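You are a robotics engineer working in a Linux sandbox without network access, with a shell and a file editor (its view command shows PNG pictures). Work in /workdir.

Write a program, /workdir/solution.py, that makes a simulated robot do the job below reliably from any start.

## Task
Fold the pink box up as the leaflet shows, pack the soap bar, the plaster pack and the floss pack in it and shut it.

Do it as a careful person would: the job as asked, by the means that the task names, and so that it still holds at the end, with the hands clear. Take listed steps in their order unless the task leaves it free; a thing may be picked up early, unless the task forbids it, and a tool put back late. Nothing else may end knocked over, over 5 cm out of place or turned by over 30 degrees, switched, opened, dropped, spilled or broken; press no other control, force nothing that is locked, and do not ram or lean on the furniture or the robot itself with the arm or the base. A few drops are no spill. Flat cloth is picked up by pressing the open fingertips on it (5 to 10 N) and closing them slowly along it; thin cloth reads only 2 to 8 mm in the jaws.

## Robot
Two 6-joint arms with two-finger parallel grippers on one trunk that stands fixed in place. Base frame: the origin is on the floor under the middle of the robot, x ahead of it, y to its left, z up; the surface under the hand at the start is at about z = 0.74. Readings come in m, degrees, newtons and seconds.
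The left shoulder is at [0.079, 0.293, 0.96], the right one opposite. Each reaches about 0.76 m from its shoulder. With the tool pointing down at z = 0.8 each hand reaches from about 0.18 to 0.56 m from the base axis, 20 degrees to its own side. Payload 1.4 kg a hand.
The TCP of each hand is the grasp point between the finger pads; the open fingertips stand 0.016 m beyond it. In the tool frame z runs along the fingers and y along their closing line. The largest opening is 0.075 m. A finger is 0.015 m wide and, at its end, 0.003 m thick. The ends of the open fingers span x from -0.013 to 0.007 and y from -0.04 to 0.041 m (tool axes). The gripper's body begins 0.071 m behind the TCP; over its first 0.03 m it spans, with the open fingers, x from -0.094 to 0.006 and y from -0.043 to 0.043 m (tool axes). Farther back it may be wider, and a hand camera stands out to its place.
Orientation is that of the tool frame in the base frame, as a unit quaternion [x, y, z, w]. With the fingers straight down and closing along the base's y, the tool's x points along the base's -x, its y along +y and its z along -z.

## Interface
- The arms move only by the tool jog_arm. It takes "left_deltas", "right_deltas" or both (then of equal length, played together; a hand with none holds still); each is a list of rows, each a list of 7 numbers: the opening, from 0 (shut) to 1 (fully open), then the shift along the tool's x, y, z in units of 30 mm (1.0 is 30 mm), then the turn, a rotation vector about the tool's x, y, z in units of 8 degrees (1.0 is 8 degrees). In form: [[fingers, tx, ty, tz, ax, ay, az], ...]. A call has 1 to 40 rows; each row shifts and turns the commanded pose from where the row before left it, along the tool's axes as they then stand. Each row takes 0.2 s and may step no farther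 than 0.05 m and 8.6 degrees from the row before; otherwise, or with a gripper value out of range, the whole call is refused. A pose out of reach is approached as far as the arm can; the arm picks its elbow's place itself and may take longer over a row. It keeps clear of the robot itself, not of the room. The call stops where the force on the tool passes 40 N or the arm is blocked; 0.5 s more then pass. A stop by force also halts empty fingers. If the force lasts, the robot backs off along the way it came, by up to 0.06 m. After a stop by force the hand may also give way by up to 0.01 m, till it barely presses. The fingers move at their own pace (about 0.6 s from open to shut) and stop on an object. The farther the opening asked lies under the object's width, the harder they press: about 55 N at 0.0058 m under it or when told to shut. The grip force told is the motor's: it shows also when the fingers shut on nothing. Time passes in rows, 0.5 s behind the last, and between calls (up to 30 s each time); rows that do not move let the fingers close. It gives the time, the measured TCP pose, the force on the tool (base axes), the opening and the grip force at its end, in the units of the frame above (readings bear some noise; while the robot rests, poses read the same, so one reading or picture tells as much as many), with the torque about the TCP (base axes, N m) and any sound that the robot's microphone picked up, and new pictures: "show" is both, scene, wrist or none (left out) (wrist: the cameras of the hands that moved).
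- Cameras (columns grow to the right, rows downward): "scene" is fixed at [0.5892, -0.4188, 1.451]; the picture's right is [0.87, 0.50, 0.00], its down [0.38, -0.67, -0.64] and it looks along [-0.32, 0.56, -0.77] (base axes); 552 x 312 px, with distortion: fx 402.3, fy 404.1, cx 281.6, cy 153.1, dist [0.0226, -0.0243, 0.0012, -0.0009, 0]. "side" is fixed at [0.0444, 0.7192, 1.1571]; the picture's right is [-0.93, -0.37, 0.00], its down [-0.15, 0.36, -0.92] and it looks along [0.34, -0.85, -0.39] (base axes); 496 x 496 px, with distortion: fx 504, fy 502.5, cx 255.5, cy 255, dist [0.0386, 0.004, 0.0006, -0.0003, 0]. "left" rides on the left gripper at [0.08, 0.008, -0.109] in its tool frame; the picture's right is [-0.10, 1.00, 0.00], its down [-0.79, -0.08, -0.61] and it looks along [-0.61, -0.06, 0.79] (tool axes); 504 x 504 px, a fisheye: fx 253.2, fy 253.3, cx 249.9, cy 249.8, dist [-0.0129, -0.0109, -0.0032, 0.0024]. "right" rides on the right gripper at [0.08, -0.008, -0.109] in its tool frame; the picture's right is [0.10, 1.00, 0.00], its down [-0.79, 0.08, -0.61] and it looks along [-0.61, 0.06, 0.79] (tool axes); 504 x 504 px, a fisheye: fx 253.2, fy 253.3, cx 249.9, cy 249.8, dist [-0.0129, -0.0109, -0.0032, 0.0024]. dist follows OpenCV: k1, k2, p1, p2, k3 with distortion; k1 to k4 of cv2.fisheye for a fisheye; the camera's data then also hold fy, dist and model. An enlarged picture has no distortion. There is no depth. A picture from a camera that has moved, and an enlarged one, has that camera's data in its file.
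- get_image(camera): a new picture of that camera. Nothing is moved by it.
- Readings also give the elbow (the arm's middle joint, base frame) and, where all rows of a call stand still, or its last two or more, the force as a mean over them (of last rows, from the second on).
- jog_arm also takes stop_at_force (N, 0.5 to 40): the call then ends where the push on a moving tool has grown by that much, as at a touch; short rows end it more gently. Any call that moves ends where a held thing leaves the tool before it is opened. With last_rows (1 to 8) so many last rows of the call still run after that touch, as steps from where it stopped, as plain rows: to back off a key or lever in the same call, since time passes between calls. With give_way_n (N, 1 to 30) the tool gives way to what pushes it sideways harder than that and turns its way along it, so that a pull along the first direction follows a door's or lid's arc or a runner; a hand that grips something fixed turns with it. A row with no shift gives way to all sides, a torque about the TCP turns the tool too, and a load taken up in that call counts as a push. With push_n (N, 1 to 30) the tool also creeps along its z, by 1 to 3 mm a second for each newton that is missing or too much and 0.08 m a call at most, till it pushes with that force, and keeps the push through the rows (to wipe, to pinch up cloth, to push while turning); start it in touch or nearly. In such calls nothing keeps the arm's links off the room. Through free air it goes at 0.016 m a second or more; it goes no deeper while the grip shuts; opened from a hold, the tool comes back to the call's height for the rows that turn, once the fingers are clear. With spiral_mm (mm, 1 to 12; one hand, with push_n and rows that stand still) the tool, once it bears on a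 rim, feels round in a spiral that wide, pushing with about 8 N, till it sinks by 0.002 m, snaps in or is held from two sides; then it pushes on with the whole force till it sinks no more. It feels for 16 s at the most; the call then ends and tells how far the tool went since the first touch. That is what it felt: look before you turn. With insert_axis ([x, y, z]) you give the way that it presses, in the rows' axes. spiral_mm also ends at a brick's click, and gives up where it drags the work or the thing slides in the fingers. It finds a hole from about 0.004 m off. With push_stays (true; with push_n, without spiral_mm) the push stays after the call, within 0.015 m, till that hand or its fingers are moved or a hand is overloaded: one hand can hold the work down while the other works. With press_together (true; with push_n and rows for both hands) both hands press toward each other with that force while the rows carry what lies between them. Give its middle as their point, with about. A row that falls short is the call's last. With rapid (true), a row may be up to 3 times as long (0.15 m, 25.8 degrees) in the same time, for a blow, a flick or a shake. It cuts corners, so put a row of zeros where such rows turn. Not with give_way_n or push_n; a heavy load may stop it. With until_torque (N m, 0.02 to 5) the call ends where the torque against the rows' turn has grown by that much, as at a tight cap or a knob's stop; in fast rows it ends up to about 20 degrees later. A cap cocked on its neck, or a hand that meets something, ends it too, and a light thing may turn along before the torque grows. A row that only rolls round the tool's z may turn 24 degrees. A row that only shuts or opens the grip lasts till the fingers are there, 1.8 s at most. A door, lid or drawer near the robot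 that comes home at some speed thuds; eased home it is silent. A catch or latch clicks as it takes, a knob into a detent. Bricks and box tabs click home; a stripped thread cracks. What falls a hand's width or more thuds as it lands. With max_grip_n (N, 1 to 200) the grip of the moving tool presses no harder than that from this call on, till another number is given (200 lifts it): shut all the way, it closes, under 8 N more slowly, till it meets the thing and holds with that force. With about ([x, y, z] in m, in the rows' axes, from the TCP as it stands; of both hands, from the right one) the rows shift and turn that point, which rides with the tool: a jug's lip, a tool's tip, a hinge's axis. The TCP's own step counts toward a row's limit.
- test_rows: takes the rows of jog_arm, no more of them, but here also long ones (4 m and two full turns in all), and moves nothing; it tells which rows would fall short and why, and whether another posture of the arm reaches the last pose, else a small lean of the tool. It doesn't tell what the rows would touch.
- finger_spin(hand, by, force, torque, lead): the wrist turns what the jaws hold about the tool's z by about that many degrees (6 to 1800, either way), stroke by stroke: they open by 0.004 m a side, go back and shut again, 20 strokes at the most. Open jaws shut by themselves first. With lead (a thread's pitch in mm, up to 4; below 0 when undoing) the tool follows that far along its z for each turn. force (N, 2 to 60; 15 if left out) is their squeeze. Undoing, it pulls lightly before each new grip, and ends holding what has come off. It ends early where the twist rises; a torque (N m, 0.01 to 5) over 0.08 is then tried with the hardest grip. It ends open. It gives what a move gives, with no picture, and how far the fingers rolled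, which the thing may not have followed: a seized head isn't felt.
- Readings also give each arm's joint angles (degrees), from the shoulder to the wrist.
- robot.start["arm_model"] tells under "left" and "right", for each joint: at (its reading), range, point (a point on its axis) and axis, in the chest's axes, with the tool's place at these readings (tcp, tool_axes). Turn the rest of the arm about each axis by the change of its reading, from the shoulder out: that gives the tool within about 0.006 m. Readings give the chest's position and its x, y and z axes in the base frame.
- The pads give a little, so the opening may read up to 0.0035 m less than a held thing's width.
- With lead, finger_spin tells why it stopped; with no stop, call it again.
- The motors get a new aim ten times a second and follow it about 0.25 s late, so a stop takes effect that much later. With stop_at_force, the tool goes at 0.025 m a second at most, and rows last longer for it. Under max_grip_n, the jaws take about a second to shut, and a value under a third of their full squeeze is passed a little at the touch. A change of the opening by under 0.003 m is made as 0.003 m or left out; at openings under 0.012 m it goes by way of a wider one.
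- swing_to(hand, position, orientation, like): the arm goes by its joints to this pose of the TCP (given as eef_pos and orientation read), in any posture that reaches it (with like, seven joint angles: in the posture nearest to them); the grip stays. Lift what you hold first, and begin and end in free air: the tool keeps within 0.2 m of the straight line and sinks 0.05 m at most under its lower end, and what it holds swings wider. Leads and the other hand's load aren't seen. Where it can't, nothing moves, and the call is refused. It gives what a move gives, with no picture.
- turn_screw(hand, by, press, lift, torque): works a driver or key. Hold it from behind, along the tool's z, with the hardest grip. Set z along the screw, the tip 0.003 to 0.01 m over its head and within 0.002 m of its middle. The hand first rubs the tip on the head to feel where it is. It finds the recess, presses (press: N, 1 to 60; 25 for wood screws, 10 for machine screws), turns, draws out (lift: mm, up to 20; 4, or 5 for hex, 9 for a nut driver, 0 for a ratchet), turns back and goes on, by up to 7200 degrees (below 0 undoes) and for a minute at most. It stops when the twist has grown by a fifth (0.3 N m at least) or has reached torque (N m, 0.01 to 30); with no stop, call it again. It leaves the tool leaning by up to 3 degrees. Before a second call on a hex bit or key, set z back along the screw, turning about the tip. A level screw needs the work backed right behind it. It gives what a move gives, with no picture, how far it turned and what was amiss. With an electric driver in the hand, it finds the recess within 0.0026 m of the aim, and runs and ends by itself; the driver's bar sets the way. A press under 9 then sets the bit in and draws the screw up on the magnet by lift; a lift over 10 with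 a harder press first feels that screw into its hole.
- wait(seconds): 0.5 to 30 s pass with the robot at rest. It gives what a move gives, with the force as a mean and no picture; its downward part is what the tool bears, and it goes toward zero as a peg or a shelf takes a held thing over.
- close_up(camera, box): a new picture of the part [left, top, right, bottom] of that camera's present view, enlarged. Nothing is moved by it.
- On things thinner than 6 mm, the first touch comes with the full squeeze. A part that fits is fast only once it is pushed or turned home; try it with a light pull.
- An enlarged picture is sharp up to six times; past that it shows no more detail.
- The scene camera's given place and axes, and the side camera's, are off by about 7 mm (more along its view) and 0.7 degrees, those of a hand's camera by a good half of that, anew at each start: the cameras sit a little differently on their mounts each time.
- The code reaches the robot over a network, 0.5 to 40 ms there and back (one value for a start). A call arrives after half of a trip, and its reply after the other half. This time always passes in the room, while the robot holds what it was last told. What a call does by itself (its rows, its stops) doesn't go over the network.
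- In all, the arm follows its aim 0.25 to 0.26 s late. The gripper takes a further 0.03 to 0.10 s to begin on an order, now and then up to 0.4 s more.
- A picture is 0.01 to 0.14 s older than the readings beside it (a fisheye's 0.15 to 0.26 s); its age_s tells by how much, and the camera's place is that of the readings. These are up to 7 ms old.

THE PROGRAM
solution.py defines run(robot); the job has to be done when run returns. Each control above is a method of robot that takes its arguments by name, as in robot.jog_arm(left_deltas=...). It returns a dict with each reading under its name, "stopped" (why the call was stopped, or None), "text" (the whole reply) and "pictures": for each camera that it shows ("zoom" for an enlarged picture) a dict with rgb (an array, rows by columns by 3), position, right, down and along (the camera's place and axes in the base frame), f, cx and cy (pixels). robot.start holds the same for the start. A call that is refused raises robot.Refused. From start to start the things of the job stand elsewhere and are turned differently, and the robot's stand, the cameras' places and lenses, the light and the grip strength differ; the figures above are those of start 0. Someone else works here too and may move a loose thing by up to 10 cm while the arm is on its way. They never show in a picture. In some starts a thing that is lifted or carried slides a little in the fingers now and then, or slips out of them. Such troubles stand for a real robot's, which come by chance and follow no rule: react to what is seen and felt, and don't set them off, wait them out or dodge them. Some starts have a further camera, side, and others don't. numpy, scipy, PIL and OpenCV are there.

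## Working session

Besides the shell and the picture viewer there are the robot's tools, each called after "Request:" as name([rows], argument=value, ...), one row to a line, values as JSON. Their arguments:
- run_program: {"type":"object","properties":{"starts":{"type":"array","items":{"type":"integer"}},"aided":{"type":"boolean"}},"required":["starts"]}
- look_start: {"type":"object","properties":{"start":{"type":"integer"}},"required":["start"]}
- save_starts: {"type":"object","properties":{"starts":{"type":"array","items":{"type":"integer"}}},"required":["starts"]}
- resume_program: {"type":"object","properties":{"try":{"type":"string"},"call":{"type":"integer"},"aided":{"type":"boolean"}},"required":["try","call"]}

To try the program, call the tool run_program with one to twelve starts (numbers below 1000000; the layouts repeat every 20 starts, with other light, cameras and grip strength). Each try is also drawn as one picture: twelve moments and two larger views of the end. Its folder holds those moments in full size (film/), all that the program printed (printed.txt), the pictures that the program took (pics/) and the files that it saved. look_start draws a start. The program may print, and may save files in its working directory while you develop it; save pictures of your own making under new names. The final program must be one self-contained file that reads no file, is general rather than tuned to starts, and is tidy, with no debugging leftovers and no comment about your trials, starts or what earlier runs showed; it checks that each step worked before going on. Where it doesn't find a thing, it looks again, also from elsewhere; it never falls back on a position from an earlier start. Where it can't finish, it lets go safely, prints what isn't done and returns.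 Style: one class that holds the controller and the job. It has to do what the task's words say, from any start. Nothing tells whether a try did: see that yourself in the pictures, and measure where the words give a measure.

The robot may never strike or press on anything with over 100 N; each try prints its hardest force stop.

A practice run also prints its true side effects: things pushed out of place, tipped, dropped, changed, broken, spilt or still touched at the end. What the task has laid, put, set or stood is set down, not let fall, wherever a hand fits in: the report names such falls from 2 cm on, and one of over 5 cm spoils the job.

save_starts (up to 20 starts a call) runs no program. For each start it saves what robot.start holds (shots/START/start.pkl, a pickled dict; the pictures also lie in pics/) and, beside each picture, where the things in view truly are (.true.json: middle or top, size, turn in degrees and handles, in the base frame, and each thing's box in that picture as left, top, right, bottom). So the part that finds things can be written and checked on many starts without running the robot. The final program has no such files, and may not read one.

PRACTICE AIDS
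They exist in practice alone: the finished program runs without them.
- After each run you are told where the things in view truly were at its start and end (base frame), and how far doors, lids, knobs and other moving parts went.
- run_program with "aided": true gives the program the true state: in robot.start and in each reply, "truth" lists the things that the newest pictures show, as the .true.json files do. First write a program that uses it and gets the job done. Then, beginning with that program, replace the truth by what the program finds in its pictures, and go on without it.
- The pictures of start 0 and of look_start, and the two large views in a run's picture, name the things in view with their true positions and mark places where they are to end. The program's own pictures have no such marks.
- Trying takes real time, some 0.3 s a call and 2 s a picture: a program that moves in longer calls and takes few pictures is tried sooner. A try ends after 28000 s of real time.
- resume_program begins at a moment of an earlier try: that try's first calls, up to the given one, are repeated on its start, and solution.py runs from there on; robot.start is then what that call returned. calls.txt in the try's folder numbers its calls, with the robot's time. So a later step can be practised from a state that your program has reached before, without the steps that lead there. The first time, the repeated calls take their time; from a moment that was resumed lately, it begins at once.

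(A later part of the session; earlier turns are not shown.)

```bash
cd /workdir && cat src/20_see.py src/25_find.py
```

```text
    # ---------------------------------------------------------------- estimation

    def absorb(self, derivative, miss, noise):
        """Kalman update with measurements that miss their prediction by this much."""
        spread = derivative @ self.covariance @ derivative.T + np.diag(np.square(noise) * np.ones(len(miss)))
        gain = np.linalg.solve(spread, derivative @ self.covariance).T
        self.state += gain @ miss
        self.covariance -= gain @ spread @ gain.T

    def expect(self, name, degrees, doubt):
        """Forget what was known of a crease, and take it to stand within doubt of these degrees."""
        place = FOLD[name]
        self.state[place] = np.radians(degrees)
        self.covariance[place], self.covariance[:, place] = 0, 0
        self.covariance[place, place] = np.radians(doubt) ** 2

    def unsettle(self, shift, degrees):
        """Allow for the box having been moved by about that much."""
        self.covariance[BOX, BOX] += np.diag([shift * MM, shift * MM, 0, np.radians(degrees)]) ** 2

    def angle(self, name):
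        return np.degrees(self.state[FOLD[name]])

    def camera(self, name, picture):
        """A camera's true pose, and the derivative of its shift and turn by the state."""
        if name in FIXED:
            given, error = given_camera(picture), self.state[FIXED[name]]
            derivative = np.zeros((6, STATES))
            derivative[:, FIXED[name]] = np.eye(6)
            return frame(given[:3, 3] + error[:3], exp_turn(error[3:]) @ given[:3, :3]), derivative
        mount = self.mount[name] @ nudge(self.state[ARM[name]["mount"]])
        tool, derivative = self.true_tool(name, self.joints[name], about=mount[:3, 3])
        pose = tool @ mount
        derivative[:, ARM[name]["mount"]] = np.kron(np.eye(2), pose[:3, :3])
        return pose, derivative

    def find_fingertips(self, hand, picture):
        """Learn how the hand's camera sits on its mount from where it shows the open fingertips."""
        bright = picture["rgb"].max(-1).astype(np.float32)
        along, across = np.arange(-26, 16, 0.25), np.arange(-18, 18, 0.25)
        place = ARM[hand]["mount"]
        for side in (-1, 1):
            tip = np.array([4.5 * MM, side * (self.reading[hand + "_width"] / 2 + 1.2 * MM), 16.5 * MM])
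            mount = self.mount[hand] @ nudge(self.state[place])
            pixel = project(picture, mount, tip)
            ahead = unit(pixel - project(picture, mount, tip + np.array([0, side, -10]) * MM))
            aside = np.array([-ahead[1], ahead[0]])
            patch = sample(bright, pixel + along[:, None, None] * ahead + across[None, :, None] * aside)
            dark, light = np.percentile(patch, [4, 70])
            labels = cv2.connectedComponents((patch < (dark + light) / 2).astype(np.uint8))[1]
            if light < 1.6 * dark or not labels[0].any():
                continue
            finger = labels == np.bincount(labels[0][labels[0] > 0]).argmax()
            end = np.nonzero(finger.any(1))[0].max()
            near_end = finger[max(end - 12, 0):end - 4]
            if end < 20 or end > len(along) - 4 or near_end.sum(1).max() > 40:
                continue
            seen = pixel + along[end] * ahead + (near_end * across).sum() / near_end.sum() * aside
            derivative = np.zeros((2, STATES))
            derivative[:, place] = np.array([project(picture, mount @ nudge(1e-4 * e), tip) - pixel for e in np.eye(6)]).T / 1e-4
            self.absorb(derivative, seen - pixel, 0.5)

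    def visible_rims(self, shape, camera):
        """Sample points on the rims of the panels' faces that the camera sees."""
        poses, _ = panel_poses(shape)
        eye = camera[:3, 3]
        parts = []
        for index, (name, (points, normals, joined)) in enumerate(RIMS.items()):
            facing = np.sign(carry(np.linalg.inv(poses[name]), eye)[2])
            keep = joined == ""
            parts.append((np.full(keep.sum(), index), points[keep] + facing * CARD / 2 * UP, normals[keep]))
        owner, points, normals = (np.concatenate(column) for column in zip(*parts))
        stack = np.array(list(poses.values()))[owner]
        room = np.einsum("nij,nj->ni", stack[:, :3, :3], points) + stack[:, :3, 3]
        seen = np.ones(len(owner), bool)
        for index, name in enumerate(PANELS):
            back = np.linalg.inv(poses[name])
            local, origin = carry(back, room), carry(back, eye)
            behind = (local[:, 2] * np.sign(origin[2]) < -CARD) & (owner != index)
            share = local[:, 2] / (local[:, 2] - origin[2] + 1e-12)
            seen &= ~(behind & on_panel(name, local + share[:, None] * (origin - local), 1.5 * MM))
        return owner[seen], points[seen], normals[seen]

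    @staticmethod
    def rim_pixels(picture, camera, shape, owner, points):
        """Pixels of panel points and their derivative by the camera's pose and the box's shape."""
        poses, axes = panel_poses(shape)
        stack = np.array(list(poses.values()))[owner]
        room = np.einsum("nij,nj->ni", stack[:, :3, :3], points) + stack[:, :3, 3]
        pixels = project(picture, camera, room)
        by_point = np.stack([project(picture, camera, room + 1e-5 * e) - pixels for e in np.eye(3)], -1) / 1e-5
        motion = np.zeros((len(room), 3, 6 + SHAPE))
        motion[:, :, :3], motion[:, :, 6:9] = -np.eye(3), np.eye(3)
        for k, e in enumerate(np.eye(3)):
            motion[:, :, 3 + k] = -np.cross(e, room - camera[:3, 3])
        motion[:, :, 9] = np.cross(UP, room - shape[:3])
        for index, name in enumerate(PANELS):
            rows = owner == index
            while name != "base":
                motion[rows, :, 6 + FOLD[name]] = np.cross(axes[name][1], room[rows] - axes[name][0])
                name = PANELS[name][0]
        return pixels, by_point @ motion

    @staticmethod
    def match_rims(layers, pixels, normals, reach):
        """Offset along each normal of the step from pink card to something else; nan where none shows."""
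        offsets = np.arange(-reach - 4, reach + 4.01, 0.5)
        pinkness, light, redness = (sample(layer, pixels[:, None] + normals[:, None] * offsets[:, None]) for layer in layers)
        fits = (pinkness[:, :-16] > 0.07) & (pinkness[:, 16:] < 0.05) & (light[:, 16:] > 0.65 * light[:, :-16])
        step = np.nan_to_num(np.where(fits, redness[:, 6:-10] - redness[:, 10:-6], 0))
        rows, best = np.arange(len(step)), step.argmax(1)
        inside = np.clip(best, 1, step.shape[1] - 2)
        a, b, c = (step[rows, inside + k] for k in (-1, 0, 1))
        fine = np.clip(0.5 * (a - c) / np.minimum(a - 2 * b + c, -1e-6), -0.5, 0.5)
        return np.where((b > 8) & (best == inside), offsets[8:-8][inside] + 0.5 * fine, np.nan)

    def fit_picture(self, name, picture):
        """Fit the box's outline to a picture and update the state. Returns how many rim points agreed."""
        rgb = cv2.GaussianBlur(picture["rgb"].astype(np.float32), (0, 0), 0.7)
        redness = rgb[..., 0] - rgb[..., 1]
        layers = redness / (rgb[..., 0] + rgb[..., 1] + 20), rgb.mean(-1), redness
        start, derivative = self.camera(name, picture)
        link = np.vstack([derivative, np.eye(SHAPE, STATES)])
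        prior = link @ self.covariance @ link.T + np.diag([0.0003 ** 2] * 3 + [0.001 ** 2] * 3 + [1e-10] * SHAPE)
        firmness = np.linalg.inv(prior)
        change = np.zeros(6 + SHAPE)

        def placed():
            return frame(start[:3, 3] + change[:3], exp_turn(change[3:6]) @ start[:3, :3]), self.state[:SHAPE] + change[6:]

        for reach in (30, 20, 12, 6, 4, 3):
            camera, shape = placed()
            owner, points, outward = self.visible_rims(shape, camera)
            pixels, _ = self.rim_pixels(picture, camera, shape, owner, points)
            along = self.rim_pixels(picture, camera, shape, owner, points + MM * np.cross(UP, outward))[0] - pixels
            out = self.rim_pixels(picture, camera, shape, owner, points + MM * outward)[0] - pixels
            normals = np.c_[along[:, 1], -along[:, 0]] / (np.linalg.norm(along, axis=1)[:, None] + 1e-9)
            normals *= np.sign((normals * out).sum(1))[:, None]
            found = self.match_rims(layers, pixels, normals, reach)
            good = np.isfinite(found)
            if good.sum() < 20:
                return 0
            owner, points, normals, targets = owner[good], points[good], normals[good], (pixels + found[:, None] * normals)[good]
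            for _ in range(4):
                pixels, slope = self.rim_pixels(picture, *placed(), owner, points)
                miss, slope = ((targets - pixels) * normals).sum(1), np.einsum("ni,nij->nj", normals, slope)
                width = max(0.7, reach / 5)
                weight = 1 / (1 + (miss / width) ** 2) / (1.5 * width) ** 2
                evidence = slope.T @ (slope * weight[:, None])
                change += np.linalg.solve(evidence + firmness, slope.T @ (weight * miss) - firmness @ change)
        gain = self.covariance @ link.T @ firmness
        self.state += gain @ change
        self.covariance -= gain @ (prior - np.linalg.inv(evidence + firmness)) @ gain.T
        self.covariance = (self.covariance + self.covariance.T) / 2
        return int((np.abs(miss) < 1).sum())

    def look(self, name, fingertips=False):
        picture = self.robot.get_image(camera=name)["pictures"][name]
        if fingertips:
            self.find_fingertips(name, picture)
        self.fit_picture(name, picture)
        return picture


    # ---------------------------------------------------------------- finding things

    def view(self, name):
        picture = self.robot.get_image(camera=name)["pictures"][name]
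        return View(picture, self.camera(name, picture)[0])

    def match_box(self, views, middle, yaws, span):
        def faces_at(yaw):
            shape = self.state[:SHAPE].copy()
            shape[BOX] = *middle, yaw
            return box_faces(shape)

        return match("box", views, faces_at, middle, yaws, span, 0.4, 4 * MM)

    def search_blank(self, views):
        """Place (x, y, yaw) of the flat blank anywhere before the robot, and its score."""
        middle, yaws = np.array([0.38, 0, TABLE]), np.radians(np.arange(-90, 270, 4))
        return best_match(self.match_box(views, middle, yaws, 0.32), middle, yaws, 4 * MM)

    def search_good(self, name, views, near=None, span=0.12):
        """Place (x, y, yaw) of a thing to pack, anywhere or near a place, and its score."""
        height = self.state[2] + GOODS[name][2] * MM * (1 if name == "floss pack" else 0.5)
        place, span = (np.array([0.5, 0, 0]), 0.45) if near is None else (near, span)
        for step, turns in ((3 * MM, np.arange(-90, 90, 10)), (2 * MM, np.arange(-12, 13, 4)), (MM, np.arange(-4, 5))):
            middle, yaws = np.r_[place[:2], height], place[2] + np.radians(turns)
            scores = match(name, views, lambda yaw: block_faces(name, (*middle[:2], yaw), self.state[2]), middle, yaws, span, 0.07, step)
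            (place, score), span = best_match(scores, middle, yaws, step), 0.03 if step > 2 * MM else 0.01
        return place, score

    def find_blank(self):
        """Find the flat blank in all cameras' pictures, and take the side on which its lid lies."""
        self.state[2], self.state[HANDED] = TABLE, 1
        for hand in HANDS:
            self.park(hand)
        place, score = self.search_blank([self.view(name) for name in ("scene", *HANDS)])
        if score < 0.8:
            raise Failed("the flat pink box is not in sight")
        self.state[[0, 1, 3]], self.state[HANDED] = place, np.sign(np.cos(place[2]))

    def look_down(self, hand, x, y):
        """A view of the table around a place from above."""
        pose = self.leaning(hand, frame([x - 0.1, y, self.state[2] + 0.24], stance(0, 10)))
        self.travel(hand, Aim(pose, OPENING, ()), 200)
        picture = self.look(hand)
        return View(picture, self.camera(hand, picture)[0])

    def find_goods(self, names):
        """Look the table over with both hands' cameras for these things."""
        for x, spots in ((0.48, (0.22, 0.02)), (0.56, (0.32, 0.12)), (0.4, (0.32, 0.1))):
            views = []
            for hand, side in zip(HANDS, (1, -1)):
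                views += [self.look_down(hand, x, side * y) for y in spots]
                self.park(hand, 200)
            found = {name: self.search_good(name, views) for name in names}
            self.goods.update({name: place for name, (place, score) in found.items() if score > 1.3})
            names = [name for name, (_, score) in found.items() if score <= 1.3]
            if not names:
                return
        raise Failed(f"the {names[0]} is not in sight")

    def find_table_edge(self):
        """The table's near edge is the last dark line across the picture before the box."""
        picture = self.look("scene")
        middle, cells, step = np.array([0.3, 0, self.state[2]]), 200, 2 * MM
        rgb = balanced(overhead(View(picture, self.camera("scene", picture)[0]), middle, cells, step))
        pale, light = np.abs(rgb - 1).max(-1) < 0.15, rgb.mean(-1)
        drop = pale[4:-2] & pale[6:] & (light[:-6] < 0.85 * light[4:-2]) & (light[:-6] > 0)
        places = middle[0] + (np.arange(len(drop)) - cells) * step
        lines = places[(drop.sum(1) > 50) & (places < self.state[0] - 0.08)]
        self.table_edge = lines.max() if len(lines) else self.state[0] - 0.13

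    def survey(self):
        self.find_table_edge()
        self.find_goods(list(GOODS))
        self.row_end = max(self.top_of(name)[:, 0].max() for name in GOODS)

    # ---------------------------------------------------------------- making room

    def top_of(self, name, place=None):
        """Points on the top of a thing to pack, where it lies or at another place."""
        x, y, yaw = self.goods[name] if place is None else place
        shares = np.linspace(-0.5, 0.5, 5)
        points = np.array(list(product(shares, shares, [1]))) * GOODS[name] * MM
        return carry(frame([x, y, self.state[2]], exp_turn(UP * yaw)), points)

    def obstacles(self, but):
        """Points on the robot's plate, on the box and on the things to pack, but for one."""
        poses = panel_poses(self.state)[0]
        return np.vstack([ROBOT_PLATE] + [carry(poses[name], GRIDS[name]) for name in PANELS if name != "base"]
                         + [self.top_of(name, place) for name, place in {**self.goods, **self.packed}.items() if name != but])

    @staticmethod
    def leeway(aim, points):
        """How far (mm) the points stay from the hand."""
        local, half = carry(np.linalg.inv(aim.pose), points) / MM, aim.width / 2
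        blocks = [(-18, 7, half + 5, -1, 16), (-33, 7, half + 8, -18, -1), (-48, 7, half + 14, -30, -18), (-62, 7, half + 19, -42, -30),
                  (-94, 7, max(half + 24, 43), -86, -42), (-75, -13, 31, -190, -86), (-15, 104, 21, -135, -103)]
        return min(outside(local, (x0, -y, z0), (x1, y, z1)) for x0, x1, y, z0, z1 in blocks)

    def over_good(self, place, yaw, lean, height, width, force=None):
        """Aim that puts the fingertips at a height over a place on the table."""
        axes, point = stance(np.degrees(yaw), lean), np.r_[place[:2], self.state[2] + height * MM]
        return Aim(frame(point - axes @ TIP * MM, axes), width, () if force is None else [(force, point)])

    def foot(self, hand):
        return self.forward(hand, self.joints[hand])[1][0][:2]

    def hands_for(self, place):
        return sorted(HANDS, key=lambda hand: np.linalg.norm(place[:2] - self.foot(hand)))

    def go_over(self, hand, aim):
        """Bring one hand over the things to pack, with the other out of the way."""
        height = 200 if self.angle("back wall") > 10 else 120
        self.park(HANDS[hand == "left"], height)
        self.travel(hand, aim, height)

    def sight(self, hand, name):
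        """Look at a thing from close by. Returns whether it lies where it was thought to."""
        known = self.goods[name]
        place, score = self.search_good(name, [self.view(hand)], known)
        if score < 0.65:
            self.park(hand, 200)
            self.find_goods([name])
            return False
        place[2] = known[2] + (place[2] - known[2] + np.pi / 2) % np.pi - np.pi / 2
        self.goods[name] = place
        return np.linalg.norm(place[:2] - known[:2]) < 12 * MM and abs(place[2] - known[2]) < 0.2

    def drag_path(self, hand, name, target):
        """Aims that slide a thing to the target with two fingertips on its top."""
        start, obstacles = self.goods[name], self.obstacles(name)
        way, out = target - start, start[:2] - self.foot(hand)
        push = 2.5 * np.r_[way[:2], 0] / max(np.linalg.norm(way[:2]), 0.03)

        def step(share, aside):
            yaw = np.arctan2(out[1], out[0]) + aside + (share - 0.2) * way[2]
            for lean in range(20, 48, 3):
                aim = self.over_good(start + share * way, yaw, lean, GOODS[name][2], 28, push * (share > 0) - 7 * UP)
                if self.within_reach(hand, [aim, drawn_back(aim, -10)]):
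                    return aim if min(self.leeway(drawn_back(aim, 0, up), obstacles) for up in (0, 50, 100)) > 4 else None
            return None

        for aside in np.radians([0, 20, -20, 40, -40, 60, -60]):
            path = [step(share, aside) for share in np.linspace(0, 1, 6)]
            if None not in path:
                return path
        raise Failed(f"the {name} is out of reach")

    def drag(self, name, target):
        """Slide a thing to the target (x, y, yaw); it is left alone if it is found to lie elsewhere than was thought."""
        hand = self.hands_for(self.goods[name])[0]
        self.go_over(hand, drawn_back(self.drag_path(hand, name, target)[0], 35, 25)._replace(width=OPENING))
        if self.sight(hand, name):
            path = self.drag_path(hand, name, target)
            self.move(hand, [drawn_back(path[0], 0, 10)], 15)
            self.settle(hand, drawn_back(path[0], 0, 10), 1.5 * MM)
            self.move(hand, [drawn_back(path[0], 0)] + path, 8)
            self.goods[name] = np.r_[carry(self.tool(hand), TIP * MM)[:2], target[2]]
            self.ease(hand, 12)
            self.move(hand, [drawn_back(Aim(self.tool(hand), OPENING, ()), 30, 20)])
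            self.sight(hand, name)
        return hand

    def standing_at(self, site):
        """The box's x, y and yaw in the room for a site, whose y counts toward the lid and whose yaw brings the lid nearer."""
        x, y, yaw = site
        return np.array([x, y, yaw] if self.state[HANDED] > 0 else [x, -y, np.pi - yaw])

    def room_at(self, place, stage, points):
        """How far (mm) the points are from the box's footprint at a place, and how much too near the robot it is."""
        box = box_frame([place[0], place[1], 0, place[2], self.state[HANDED]])
        local = carry(np.linalg.inv(box), points)[:, :2] / MM
        short = max(max(least, self.table_edge) - carry(box, np.r_[point, 0] * MM)[0] for point, least in stage.outposts)
        return min(outside(local, *corners) for corners in stage.footprint), max(short / MM, 0)

    def spare(self, name):
        """How far a thing can go back toward the end of the row."""
        spare = self.row_end - self.top_of(name)[:, 0].max()
        return spare if spare > 15 * MM else 0

    def make_room(self, name, side):
        """Slide the box by a side (0: flat) to where a stage of the work has room, and first push back what lies in the way."""
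        stage = STAGES[name]
        lined_up = np.vstack([self.top_of(good) + self.spare(good) * X for good in self.goods] + [np.full((1, 3), 9.0)])

        def cost(place):
            room, short = self.room_at(place, stage, lined_up)
            miss = place - self.standing_at((stage.x, stage.y, 0))
            miss[2] = (miss[2] + np.pi) % (2 * np.pi) - np.pi
            return np.square([*(miss / (0.02, 0.025, 0.09)), max(14 - room, 0) / 4, short / 2]).sum()

        sites = product(stage.x + np.arange(-0.05, 0.061, 0.005), stage.y + np.arange(-0.03, 0.031, 0.015), np.radians(np.arange(-8, 11, 2)))
        best = min(map(self.standing_at, sites), key=cost)
        for good in list(self.goods):
            for _ in range(3):
                room = self.room_at(best, stage, self.top_of(good))[0]
                if room < 8 and self.spare(good):
                    self.park(self.drag(good, self.goods[good] + min(self.spare(good), (25 - room) * MM) * X))
        for _ in range(2):
            if cost(self.state[[0, 1, 3]]) > cost(best) + 3:
                self.park(self.shift_box(side, best) if side else self.drag_blank(best))

    # ---------------------------------------------------------------- folding
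```

```bash
cd /workdir && cat src/30_fold.py
```

```text
    # ---------------------------------------------------------------- folding

    def calibrate(self):
        """Show the blank to each hand's camera from the postures in which the hand will work."""
        views = [((20, 30, 105), 40, 15), ((0, 60, 55), 90, 25), ((-50, -20, 55), 90, 20), ((60, 0, 55), 80, 30), ((0, 40, 65), 0, 10)]
        for end in (1, -1):
            self.park(self.hand_at(end))
        for end in (1, -1):
            hand = self.hand_at(end)
            for number, ((x, y, z), yaw, lean) in enumerate(views):
                aims = [self.aim((x + out, end * y, z), stance(-end * yaw, lean), OPENING) for out in range(0, 100, 10)]
                aim = next((aim for aim in aims if self.leeway(aim, ROBOT_PLATE) > 20), aims[-1])
                self.travel(hand, aim._replace(pose=self.leaning(hand, aim.pose)), 60)
                self.look(hand, fingertips=number < 3)
            self.park(hand)

    def press_on(self, hand, x, y, axes, force=21):
        """Hold the card down on the table with the shut fingers."""
        point = np.array([x, y, 3])
        for share in (1, 0.75):
            self.travel(hand, self.aim(point - 55 * axes[:, 2], axes))
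            self.move(hand, [self.aim(point - 12 * axes[:, 2], axes)], 20)
            if self.move(hand, [self.aim(point, axes), self.aim(point, axes, force=-share * force * UP)], 10):
                return
        raise Failed(f"the {hand} hand cannot hold the card down")

    def pinch_lean(self, hand, name, edge, yaw, width=62, least=0):
        """The least lean with which the hand can pinch up this edge; None if there is none."""
        outward = crease_of(name)[1]
        outer, inside = round(outward @ turn(UP, yaw) @ Y), edge + (4 - width) * outward + 3 * UP
        for lean in range(least, 35, 5):
            aims = [self.aim(inside, stance(yaw, lean, outer * roll), width, -outer) for roll in (-3, 36)]
            if self.within_reach(hand, aims):
                return lean
        return None

    def pinch_lift(self, hand, name, edge, yaw, width, least_lean):
        """Pinch a lying panel's edge against a fingertip pressed on the card, and roll the hand to lift it."""
        outward = crease_of(name)[1]
        outer, beyond = round(outward @ turn(UP, yaw) @ Y), edge + 4 * outward
        inside, lean = beyond - width * outward + 3 * UP, self.pinch_lean(hand, name, edge, yaw, width, least_lean)
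        if lean is None:
            raise Failed(f"the {name} is out of reach")
        level = stance(yaw, lean, -outer * 2.8)
        self.travel(hand, self.aim(beyond + 14 * UP, level, width, outer))
        self.look(hand)
        poised = self.aim(beyond + 7 * UP, level, width, outer)
        self.move(hand, [poised])
        self.settle(hand, poised)
        down = 0.15 * X * (outward[0] < 0) - UP
        if self.move(hand, [self.aim(beyond, level, width, outer, -3 * UP), self.aim(inside, level, width, -outer, 20 * down, -6 * UP)], 6):
            width = self.jaws(hand, 2, 17)
            inside = np.r_[self.fingertip(hand, -outer)[:2], 3]
            rolled = [self.aim(inside, stance(yaw, lean, outer * roll), width, -outer, 24 * down, 4 * UP) for roll in (10, 18, 26, 34)]
            if hand not in self.adrift and self.move(hand, [aim._replace(width=2) for aim in rolled], 10):
                self.wait(1)
                self.move(hand, [self.aim(inside + 2 * UP, stance(yaw, lean, outer * 34), width, -outer)._replace(width=2)])
        self.jaws(hand, width + 4)
        self.ease(hand, 40)

    def folded(self, name, point):
        """Where a point of the flat blank now is in the box frame."""
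        return carry(np.linalg.inv(box_frame(self.state)) @ panel_poses(self.state)[0][name], np.multiply(point, MM)) / MM

    def start_fold(self, hand, names, edge, yaw, width=62, least_lean=0):
        """Pinch up the lying panels, of which the last bears the edge, until the edge stays off the table."""
        outer = round(crease_of(names[-1])[1] @ turn(UP, yaw) @ Y)
        for _ in range(5):
            self.pinch_lift(hand, names[-1], edge, yaw, width, least_lean)
            for name in names:
                self.expect(name, self.angle(name) + 8 / len(names), 10 / len(names))
            self.unsettle(3, 1)
            self.travel(hand, self.aim(edge + 55 * UP, stance(yaw, 22), OPENING, outer), 50)
            self.look(hand)
            if self.folded(names[-1], edge)[2] > 11:
                return
        raise Failed(f"the {names[-1]} does not come off the table")

    def overfold(self, hand, name, edge, yaw, top, lean=28):
        """Push a started panel over past upright with the pad of the outer finger, so that its crease sets."""
        point, outward = crease_of(name)
        length = (edge - point) @ outward
        hinge = edge - length * outward
        outer, axes = round(outward @ turn(UP, yaw) @ Y), stance(yaw, lean)

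        def place(angle):
            c, s = polar(angle)
            if angle <= 90:
                return hinge + (1.5 + length * c) * outward + max(length * s - 9, 3) * UP
            return hinge + ((length - 9) * c + 1.5 * s) * outward + (1.5 + (length - 9) * s - 1.5 * c) * UP

        def pad(angle, clear=0.0, push=0.0):
            c, s = polar(angle)
            preload = np.clip((70 - angle) / 30, 0, 1)
            force = push * (c * UP - s * outward - preload * (c * outward + s * UP))
            return self.aim(place(angle) + clear * outward, axes, length + 14, outer, force)

        self.travel(hand, pad(self.angle(name), 9))
        self.look(hand)
        self.move(hand, [pad(angle, 0, 4) for angle in np.linspace(self.angle(name), 70, 4)], 6)
        push = 4.0
        for angle in np.r_[np.arange(80, top, 10), top, top]:
            self.move(hand, [pad(angle, 0, push)], 8)
            c, s = polar(angle)
            lag = (place(angle) - self.fingertip(hand, outer)) @ (c * UP - s * outward)
            push = np.clip(push + 0.12 * lag, 2, 12)
        self.wait(4)
        rest = 0.65 * (top - 10)
        self.move(hand, [pad(angle) for angle in np.linspace(top, rest, 4)] + [pad(rest, 16)], 8)
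        self.expect(name, rest, 6)

    def raise_side(self, side):
        """Fold the far (1) or the near (-1) side up."""
        name = SIDE[side] + " side"
        end = -1
        pusher, holder = self.hand_at(end), self.hand_at(-end)
        edge = np.array([side * 135.4, end * 55, 0])
        self.start_fold(pusher, [name], edge, -end * 90)
        self.press_on(holder, side * 15, -end * 52, stance(end * 90, 33))
        self.overfold(pusher, name, edge, -end * 90, 136)
        self.ease(holder, 20)
        self.unsettle(2, 1)
        self.look(pusher)
        self.park(holder)
        if self.angle(name) < 65:
            raise Failed(f"the {name} does not stay up")
        return pusher

    def on_side(self, side, along, height):
        """The point of a side wall's plane at this height."""
        c, s = polar(self.angle(SIDE[side] + " side"))
        return np.array([side * (86.5 + (height - 1.5) * c / s), along, height])

    def grip_wall(self, hand, point, axes, force=25, width=36):
        """Take a standing wall between the fingers."""
        self.travel(hand, self.aim(point - 40 * axes[:, 2], axes, width))
        self.move(hand, [self.aim(point, axes, width)], 15)
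        self.settle(hand, self.aim(point, axes, width), 1.5 * MM)
        if self.jaws(hand, 0, force) < 0.8:
            raise Failed("the wall is not between the fingers")

    def side_grip(self, side, end, along, lean, height):
        """The point and the tool axes with which the hand at that end grips a side."""
        return self.on_side(side, end * along, height), stance(-end * 90, lean, -end * side * (88 - self.angle(SIDE[side] + " side")))

    def hold_upright(self, hand, side, along, axes, force=15):
        """Grip a side so that it stands square, and press the box onto the table by it."""
        point = np.array([side * 86.5, along, 20])
        self.grip_wall(hand, point, axes, 40, 52)
        self.move(hand, [self.aim(point, axes, force=-force * UP)], 8)

    def let_go(self, hand, width=36, back=45):
        """Stop pressing, open the fingers and draw them back along their length."""
        self.ease(hand)
        self.jaws(hand, width)
        self.ease(hand, 0, back)

    def sliding(self, place, aim):
        """The aim, carried along with the box on its way to a place (x, y, yaw)."""
        start = box_frame(self.state)
        change = place - self.state[[0, 1, 3]]
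        change[2] = (change[2] + np.pi) % (2 * np.pi) - np.pi
        path = []
        for share in np.linspace(0, 1, 7):
            x, y, yaw = self.state[[0, 1, 3]] + share * change
            motion = box_frame([x, y, self.state[2], yaw, self.state[HANDED]]) @ np.linalg.inv(start)
            path.append(Aim(motion @ aim.pose, aim.width, [(force, carry(motion, point)) for force, point in aim.pushes]))
        return path

    def shift_box(self, side, place):
        """Slide the box to a place by a side that stands."""
        for lean, end in product((10, 20, 30), (-1, 1)):
            hand, (point, axes) = self.hand_at(end), self.side_grip(side, end, 10, lean, 29)
            if self.within_reach(hand, self.sliding(place, self.aim(point - 45 * axes[:, 2], axes))[::3]):
                break
        self.park(self.hand_at(-end))
        self.grip_wall(hand, point, axes)
        self.move(hand, self.sliding(place, self.aim(point + 2 * UP, axes)), 12)
        self.state[[0, 1, 3]] = place
        self.move(hand, [self.aim(point, axes)])
        self.unsettle(4, 2)
        self.let_go(hand)
        self.look(hand)
        return hand

    def drag_blank(self, place):
        """Slide the flat blank to a place with two fingertips on its base."""
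        hand, point, axes = self.hands_for(self.state)[0], np.array([0, 0, 3]), stance(0, 24)
        pull = 4 * box_frame(self.state)[:3, :3].T @ unit([*(place[:2] - self.state[:2]), 0])
        self.travel(hand, self.aim(point + 15 * UP, axes, 70))
        self.move(hand, [self.aim(point, axes, 70, force=-12 * UP)], 6)
        self.move(hand, self.sliding(place, self.aim(point, axes, 70, force=pull - 12 * UP)), 10)
        self.state[[0, 1, 3]] = *carry(self.tool(hand), TIP * MM)[:2], place[2]
        self.unsettle(6, 5)
        self.ease(hand, 90)
        self.look(hand)
        return hand

    def fold_sides(self):
        first = 1 if self.state[0] < 0.36 else -1
        if self.pinch_lean(self.hand_at(-1), SIDE[first] + " side", np.array([first * 135.4, -55, 0]), 90) is None:
            self.make_room("blank", 0)
            first = 1 if self.state[0] < 0.36 else -1
        self.raise_side(first)
        self.make_room(SIDE[-first] + " side", first)
        self.raise_side(-first)

    def fold_ear(self, side, end):
        """Sweep an ear inward past square with the shut fingers, while the other hand holds its wall."""
        name = f"{SIDE[side]} {END[end]} ear"
        sweeper, holder = self.hand_at(end), self.hand_at(-end)
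        hinge, axes = self.on_side(side, end * 78.3, 27), stance(-end * 90, 33)

        def tip(angle, clear, push=0.0):
            c, s = polar(angle)
            along, ahead = np.array([-side * s, end * c, 0]), np.array([-side * c, -end * s, 0])
            return self.aim(hinge + 38 * along - clear * ahead, axes, force=push * ahead)

        self.travel(sweeper, tip(self.angle(name), 22), 80)
        self.grip_wall(holder, *self.side_grip(side, -end, 52, 34, 24))
        self.move(sweeper, [tip(angle, 6, 1.5) for angle in np.r_[np.arange(self.angle(name), 145, 20), 152]], 8)
        self.wait(3)
        self.move(sweeper, [tip(135, 8), tip(110, 12)], 10)
        self.ease(sweeper, 55)
        self.let_go(holder)
        self.expect(name, 85, 10)
        self.unsettle(2, 1)
        self.look(sweeper)

    def fold_ears(self):
        for side in (1, -1):
            for end in (1, -1):
                self.fold_ear(side, end)

    def at_front(self, finger, x, row):
        y, z, lean, roll, width, ahead, up = row
        return self.aim((x, y, z), stance(0, lean, roll), width, finger, ahead * Y + up * UP)

    def trace(self, hand, finger, x, path):
        """Lead a fingertip through a table of places in a plane across the front wall."""
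        rows = [[np.interp(place, range(len(path)), column) for column in np.transpose(path)] for place in np.arange(0, len(path) - 0.9, 0.5)]
        self.follow(hand, [self.at_front(finger, x, row) for row in rows])

    def hook_inner_wall(self, hand, x=-18):
        """Get under the inner wall's edge and push it over, leaning on the edge so that the front wall stays low."""
        edge = self.folded("inner wall", (x, -184.2, 0))[1]
        scoop = stance(0, 0, 40)
        start = self.aim((x, edge - 10, 5), scoop)
        self.travel(hand, start, 70)
        self.settle(hand, start)
        self.move(hand, [self.aim((x, edge - 8, 2), scoop, force=-UP), self.aim((x, edge + 11, 3), scoop, force=Y)], 6)
        self.trace(hand, 1, x, HOOK)
        self.wait(2)
        self.move(hand, [self.aim((x, y, z), stance(0, 0, -15)) for y, z in ((-125, 66), (-155, 70), (-165, 100))], 10)

    def roll_front(self, hand, x=-58):
        """Keep the front wall up with one finger, and press the inner wall over the ears with the other."""
        y, z, _, roll = RAISE[0][:4]
        self.move(hand, [self.aim((x, y - 20, z + up), stance(0, 0, roll), OPENING, -1) for up in (70, 5)])
        self.trace(hand, -1, x, RAISE)
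        self.move(hand, [self.at_front(-1, x, row) for row in PRESS], 6)
        for ahead, down in ((0, 16), (-2, 19), (1, 22), (-4, 24), (2, 25), (-5, 26), (2, 26), (-5, 26)):
            height = self.fingertip(hand, 1)[2]
            if height < 29 or not self.move(hand, [self.at_front(-1, x, (-83, height - 4, 0, 6, 39, ahead, -down))], 6):
                break
        if self.fingertip(hand, 1)[2] > 42:
            raise Failed("the inner wall does not go down over the ears")
        self.trace(hand, -1, x, SQUEEZE)

    def lock_front(self, hand, x=-60):
        """Squeeze the rolled wall square and bear on its ridge with the palm until both tabs click home."""
        def bear(force, width):
            pose = self.aim((x, -83, 23), stance(0, -27), width, -1).pose
            aim = Aim(pose, width, [(-force * UP, carry(pose, [-0.09, 0, -0.065]))])
            return self.insist(hand, aim)

        self.clicks = 0
        for width in (9.3, 9.1, 9.5, 8.7, 9.2, 9.8, 8.3, 9.3):
            self.jaws(hand, 15)
            if not bear(10, 15) or self.fingertip(hand)[2] > 42:
                break
            self.jaws(hand, width)
            for force in (24, 29):
                if self.clicks < 2 and bear(force, width) and self.reading[hand + "_grip_force"] < 30:
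                    self.wait(2)
            bear(10, width)
            if self.clicks >= 2:
                break
        self.jaws(hand, 18)
        self.let_go(hand, 40, 60)
        if self.clicks < 2:
            raise Failed("the inner wall's tabs do not click into the base")
        for name, degrees in (("front wall", 89.5), ("wall top", 81), ("inner wall", 98.5), ("far side", 88.8), ("near side", 88.8),
                              ("far front ear", 89.6), ("near front ear", 89.6)):
            self.expect(name, degrees, 0.7)
        self.unsettle(4, 3)
        self.look(hand)

    def fold_front(self):
        roller, holder = self.hand_at(-1), self.hand_at(1)
        self.start_fold(roller, ["wall top", "inner wall"], np.array([0, -184.2, 0]), 0, 69, 20)
        self.hold_upright(holder, -1, 45, stance(-90, 34, -4.5), 20)
        self.hook_inner_wall(roller)
        self.roll_front(roller)
        self.let_go(holder)
        self.lock_front(roller)
```

```bash
cd /workdir && cat src/40_lid.py src/45_pack.py; cat dev/full.py; cat mk.sh; cat dev/a1.py
```

```text
    def crease_on_lid(self, name, edge, yaw, top, lean):
        """Fold a wing or the flap up from the lying lid, which the other hand holds down in line with the push."""
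        pusher, holder = self.hand_at(1), self.hand_at(-1)
        self.park(holder)
        self.start_fold(pusher, [name], edge, yaw, 54)
        self.press_on(holder, 0, 187, stance(0, 0, 40))
        self.overfold(pusher, name, edge, yaw, top, lean)
        self.ease(holder, 0, 55)
        self.unsettle(2, 1)
        self.look(pusher)
        self.park(holder)

    def fold_wing(self, side):
        self.crease_on_lid(SIDE[side] + " wing", np.array([side * 122.8, 228, 0]), -90, 156, 30)

    def fold_flap(self):
        self.crease_on_lid("flap", np.array([0, 324, 0]), 0, 110, 8)

    def fold_lid(self):
        self.make_room("far wing", 1)
        self.fold_flap()
        self.fold_wing(1)
        self.make_room("near wing", 1)
        self.fold_wing(-1)

    def lift_lid(self, hand, top=60):
        """Take the flap and swing the lid and the back wall up by it, so that a finger fits under them."""
        flap = self.angle("flap")

        def grip(angle):
            (c, s), (cf, sf) = polar(angle), polar(angle + flap)
            return np.array([0, 81.6 + 202 * c + 17 * cf, 1.5 + 202 * s + 17 * sf]), stance(0, 20, angle + flap - 90)

        def held(angle, pull):
            c, s = polar(angle)
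            return self.aim(*grip(angle), force=pull * np.array([0, c - s, s + c]))

        self.grip_wall(hand, *grip(0), 25, 30)
        self.move(hand, [held(angle, 1.5) for angle in np.linspace(5, top, 8)], 12)
        self.wait(4)
        self.move(hand, [held(angle, 0) for angle in np.linspace(top, 0.65 * (top - 20), 4)], 12)
        self.let_go(hand, 30, 35)
        self.expect("back wall", 0.65 * (top - 25), 6)
        self.expect("lid", 0, 3)

    def behind_lid(self, angle, radius, width, push=0.0, roll=-68):
        """Aim that sets the upper fingertip behind the lid, at an angle and a radius about the back wall's crease."""
        c, s = polar(angle)
        point = np.array([0, 81.6 + radius * c + 3 * s, 1.5 + radius * s - 3 * c])
        return self.aim(point, stance(0, 10, roll), width, -1, push * np.array([0, -s, 0.5 * c]))

    def raise_back(self):
        """Stand the back wall up, with the lid on it, while the other hand holds the base down."""
        lifter, holder = self.hand_at(1), self.hand_at(-1)
        self.park(lifter)
        self.press_on(holder, 0, 15, stance(90, 33), 18)
        self.lift_lid(lifter)
        self.travel(lifter, self.behind_lid(14, 255, 26), 150)
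        path = (14, 178), (30, 178), (46, 170), (48, 110), (52, 72)
        self.move(lifter, [self.behind_lid(angle, radius, 26) for angle, radius in path], 12)
        self.follow(lifter, [self.behind_lid(angle, 66, 26, 3) for angle in (65, 78, 88, 92)])
        self.wait(5)
        self.move(lifter, [self.behind_lid(angle, radius, 26) for angle, radius in ((85, 66), (60, 68), (40, 85), (20, 255))], 15)
        self.expect("back wall", 43, 6)
        self.expect("lid", 2, 5)
        self.ease(holder, 70)
        self.unsettle(3, 2)
        self.look(holder)

    def over_lid(self, lid, push=0.0, width=60):
        """Aim that backs the back wall with one fingertip and holds the lid that far above level with the other."""
        c, s = polar(lid)
        lower = np.array([0, 84.6, 44])
        roll = lid + np.degrees(np.arcsin((3 + 6.5 * c - 3 * s) / width))
        return self.aim(lower, stance(0, 10, -roll), width, 1, -push * Y, 2.3 * np.array([0, -s, -c]))

    def on_flap(self, lid, flap, clear=0.0):
        """A point outside the flap, and the way into it there, with the lid that far above level."""
        c, s = polar(flap - lid)
        inward = np.array([0, s, -c])
        hinge = np.array([0, 81.6, 50.5]) + 152.9 * np.array([0, -1, 1]) * np.r_[0, polar(lid)]
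        return hinge + 30 * np.array([0, -c, -s]) - (2.5 + clear) * inward, inward

    def lower_lid(self, closer, tucker):
        """Bring the lid over with its wings inside the sides, while the other hand backs the front wall."""
        cradle = stance(0, 10, 52)

        def backing(down, ahead):
            return self.aim((0, -78, 53), cradle, 11, 1, ahead * Y - down * UP)

        self.travel(tucker, self.aim((0, -90, 66), cradle, 11, 1))
        self.settle(tucker, self.aim((0, -81, 58), cradle, 11, 1))
        self.move(tucker, [backing(2, 0), backing(9, 2)], 8)
        self.travel(closer, self.behind_lid(20, 255, 26), 190)
        self.move(closer, [self.behind_lid(angle, radius, 26) for angle, radius in ((30, 150), (40, 90), (50, 70))], 15)
        self.follow(closer, [self.behind_lid(angle, 66, 26, 2.5) for angle in (65, 78, 90)])
        self.follow(closer, [self.over_lid(lid, 1, width) for lid, width in ((64, 40), (60, 60), (52, 60), (45, 60), (38, 60), (31, 60), (24, 60))])
        self.move(closer, [self.over_lid(24, 0.5)], 6)
        self.ease(tucker, 3, 45)

    def tuck_flap(self, closer, tucker):
        """Fold the flap in past square while the lid comes down, so that it enters behind the inner wall."""
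        tuck = stance(0, 10, 35)
        self.move(tucker, [self.aim((0, -118, 105), tuck)])
        point, inward = self.on_flap(24, 60, 8)
        self.move(tucker, [self.aim(point, tuck)])
        backed, offset = self.fingertip(closer, 1)[1], np.zeros(3)
        for lid, flap, push in ((24, 70, 1), (23, 84, 2), (22, 98, 3), (21, 110, 3.5), (17, 109, 3.5), (13.5, 106, 3.5)):
            point, inward = self.on_flap(lid, flap, -0.8 * push)
            self.move_both({tucker: [self.aim(point + offset, tuck, force=push * unit(inward + Y))], closer: [self.over_lid(lid, 0.4 * push)]}, 5)
            point[1] += self.fingertip(closer, 1)[1] - backed
            offset = np.clip(offset + 0.7 * (point - self.fingertip(tucker)), -15, 15)
        self.move_both({tucker: [self.aim(point + (0, -14, 2), tuck)], closer: [self.over_lid(9, 0)]}, 5)

    def press_home(self, closer, tucker):
        top = stance(0, 10, 30)
        self.move(tucker, [self.aim((0, -100, 100), top), self.aim((0, -50, 95), top)])
        self.move_both({tucker: [self.aim((0, -55, 70), top, force=-2 * UP), self.aim((0, -58, 52), top, force=-8 * UP)],
                        closer: [self.over_lid(6), self.over_lid(1)]}, 6)
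        self.wait(5)
        self.ease(closer, 60)
        self.ease(tucker, 50)

    def shut(self):
        closer, tucker = self.hand_at(1), self.hand_at(-1)
        self.park(closer, 200)
        self.lower_lid(closer, tucker)
        self.tuck_flap(closer, tucker)
        self.press_home(closer, tucker)

    # ---------------------------------------------------------------- packing

    def in_slot(self, name, lean, height, force=None):
        """Aim over a thing's place in the box; the hand leans less than it is asked to where its camera needs the room."""
        while lean > 8 and self.leeway(self.aim((*SLOTS[name], 7), stance(0, lean)), ROBOT_PLATE) < 15:
            lean -= 4
        return self.aim((*SLOTS[name], height), stance(0, lean), force=force)

    def plan_grasp(self, name, place, obstacles, margin):
        """A hand, yaw and lean with which the thing can be taken across its width at this place and set in the box."""
        for lean, hand in product((20, 15, 25, 30), self.hands_for(place)):
            out = np.r_[unit(place[:2] - self.foot(hand)), 0]
            yaw = place[2] + np.pi * (out @ turn(UP, np.degrees(place[2])) @ X < 0)
            for yaw in (yaw, yaw + np.pi):
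                aims = [self.over_good(place + out * margin * MM, yaw, lean, height, GOODS[name][1] + 18) for height in (4, 72)]
                if (self.within_reach(hand, aims + [self.in_slot(name, lean, height) for height in (7, 72)])
                        and min(self.leeway(aim, obstacles) for aim in aims) > 2 + margin / 2):
                    return hand, yaw, lean
        return None

    def handy_place(self, name, obstacles):
        """The nearest place to which a thing can be slid so that a hand can take it."""
        start = self.goods[name]
        moves = np.array(list(product(np.arange(-150, 46, 15) * MM, np.arange(-120, 121, 30) * MM, np.radians([0, 20, -20, 40, -40]))))
        for move in sorted(moves, key=lambda move: np.linalg.norm(move * (1, 1, 0.08))):
            tops = [self.top_of(name, start + share * move) for share in (0.4, 0.7, 1)]
            nearest = [np.linalg.norm(top[:, None, :2] - obstacles[obstacles[:, 2] < top[0, 2] + 0.02, :2], axis=-1).min() for top in tops]
            if (min(nearest) > 12 * MM and tops[-1][:, 0].max() < self.row_end + 5 * MM
                    and self.plan_grasp(name, start + move, obstacles, 15)):
                return start + move
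        raise Failed(f"there is no place at which the {name} could be taken")

    def bring_within_reach(self):
        """Slide those things nearer that could not be taken where they lie once the lid is up."""
        for name in sorted(self.goods, key=lambda name: abs(self.goods[name][1] - self.state[1])):
            for _ in range(3):
                lying, self.state[FOLD["back wall"]] = self.state[FOLD["back wall"]], np.radians(45)
                obstacles, self.state[FOLD["back wall"]] = self.obstacles(name), lying
                if self.plan_grasp(name, self.goods[name], obstacles, 5) is None:
                    self.drag(name, self.handy_place(name, obstacles))

    def grasp(self, name):
        """Take a thing between the fingers. Returns the hand, its yaw and its lean."""
        obstacles = self.obstacles(name)
        for _ in range(8):
            plan = self.plan_grasp(name, self.goods[name], obstacles, 0)
            if plan is None:
                self.drag(name, self.handy_place(name, obstacles))
                continue
            hand, yaw, lean = plan
            yaw -= self.goods[name][2]
            self.go_over(hand, self.over_good(self.goods[name], self.goods[name][2] + yaw, lean, 72, OPENING))
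            if not self.sight(hand, name):
                continue
            place, width = self.goods[name], GOODS[name][1]
            above, down = (self.over_good(place, place[2] + yaw, lean, height, width + 18) for height in (30, 4))
            if not self.within_reach(hand, [above, down]):
                continue
            self.move(hand, [above], 20)
            self.settle(hand, above, 1.5 * MM)
            self.move(hand, [down], 8)
            self.settle(hand, down, 1.5 * MM)
            if abs(self.jaws(hand, 0, 10) - width) < 10:
                return hand, place[2] + yaw, lean
            self.jaws(hand, width + 18)
            self.ease(hand, 60)
        raise Failed(f"the {name} cannot be taken")

    def carry_path(self, name, hand, yaw, lean):
        """The lowest way from where a thing is held to over its place in the box that keeps the hand off the lid."""
        place, box, obstacles = self.goods[name], box_frame(self.state), self.obstacles(name)
        turned = (np.arctan2(box[1, 0], box[0, 0]) - yaw + np.pi) % (2 * np.pi) - np.pi
        paths = []
        for height, level, share in product((72, 95), (40, 10), (0.2, 0, 0.4)):
            beside = place[:2] - max(box[:2, 1] @ (place[:2] - box[:2, 3]) - level * MM, 0) * box[:2, 1]
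            lifted = self.over_good(place, yaw, lean, 72, 0), self.over_good(beside, yaw + share * turned, lean, height, 0)
            poses = [self.leaning(hand, aim.pose) for aim in lifted] + [self.in_slot(name, lean, 72).pose]
            room = min(self.leeway(Aim(between(a, b, part), 50, ()), obstacles) for a, b in zip(poses, poses[1:]) for part in np.linspace(0.1, 1, 10))
            paths.append((min(room, 10), [Aim(pose, 0, ()) for pose in poses]))
        return max(paths, key=lambda path: path[0])[1]

    def put_in(self, name, hand, yaw, lean):
        """Carry the held thing over the far side, and set it down in the box. Returns whether it stayed in the fingers."""
        width = self.width(hand)
        if self.move(hand, self.carry_path(name, hand, yaw, lean), 20) and self.width(hand) > width - 6:
            self.look(hand)
            over = self.in_slot(name, lean, 35)
            if self.move(hand, [self.in_slot(name, lean, 66), over], 12):
                self.settle(hand, over, 1.5 * MM)
                self.move(hand, [self.in_slot(name, lean, 7, force=-1.5 * UP)], 6)
        held = self.width(hand) > width - 6
        self.jaws(hand, width + 8)
        self.move(hand, [drawn_back(Aim(self.tool(hand), width + 8, ()), 0, up) for up in (3, 75)], 15)
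        return held

    def is_packed(self, name):
        rim = carry(np.linalg.inv(box_frame(self.state)), self.top_of(name)) / MM
        return np.abs(rim[:, 0]).max() < 78 and -68 < rim[:, 1].min() and rim[:, 1].max() < 78

    def pack_good(self, name):
        for _ in range(4):
            hand, yaw, lean = self.grasp(name)
            held = self.put_in(name, hand, yaw, lean)
            self.goods[name] = np.r_[carry(self.tool(hand), TIP * MM)[:2], self.state[3]]
            self.move(hand, [Aim(self.leaning(hand, drawn_back(Aim(self.tool(hand), 0, ()), 0, 15).pose), OPENING, ())])
            self.sight(hand, name)
            if held and self.is_packed(name):
                self.packed[name] = self.goods.pop(name)
                return
        raise Failed(f"the {name} does not stay in the box")

    def pack(self):
        for name in sorted(self.goods, key=lambda name: abs(self.goods[name][1] - self.state[1])):
            self.pack_good(name)
def stages(s):
    def first():
        s.find_blank();s.calibrate();s.survey();print('edge %.0f'%(s.table_edge*1000),s.goods_err(GOODS))
    def room():
        s.make_room('packing',1);s.bring_within_reach()
    def end():
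        s.shut()
        for h in HANDS:s.park(h)
        s.wait(5);s.look('scene');print(s.goods_err(GOODS))
    return [('cal',first),('sides',s.fold_sides),('ears',s.fold_ears),('front',s.fold_front),('lid',s.fold_lid),('room',room),('back',s.raise_back),('packed',s.pack),('end',end)]
def go(s,after=None,until=None):
    L=stages(s);names=[n for n,_ in L]
    for n,f in L[names.index(after)+1 if after else 0:]:
        try:f()
        except Failed:
            import traceback;s.say('at fail');print([x.name for x in traceback.extract_tb(__import__('sys').exc_info()[2])][1:]);raise
        s.ckpt(n)
        if n==until:break
#!/bin/bash
cd /workdir
if [ -n "$1" ]; then cat src/*.py dev/harness.py "$@" dev/tail.py > solution.py; else cat src/*.py > solution.py; fi
python3 -c "import solution"
def run(robot):
    s=resume(robot,'052_start5:hooked')
    roller, holder = s.hand_at(-1), s.hand_at(1);x=-58
    s.verbose=2;Dev.say=brief
    s.move(holder,[s.aim((-86.5,45,20),stance(-90,34,-4.5),force=-20*UP)],8);s.say('h',holder)
    s.roll_front(roller);s.let_go(holder);s.lock_front(roller)
```

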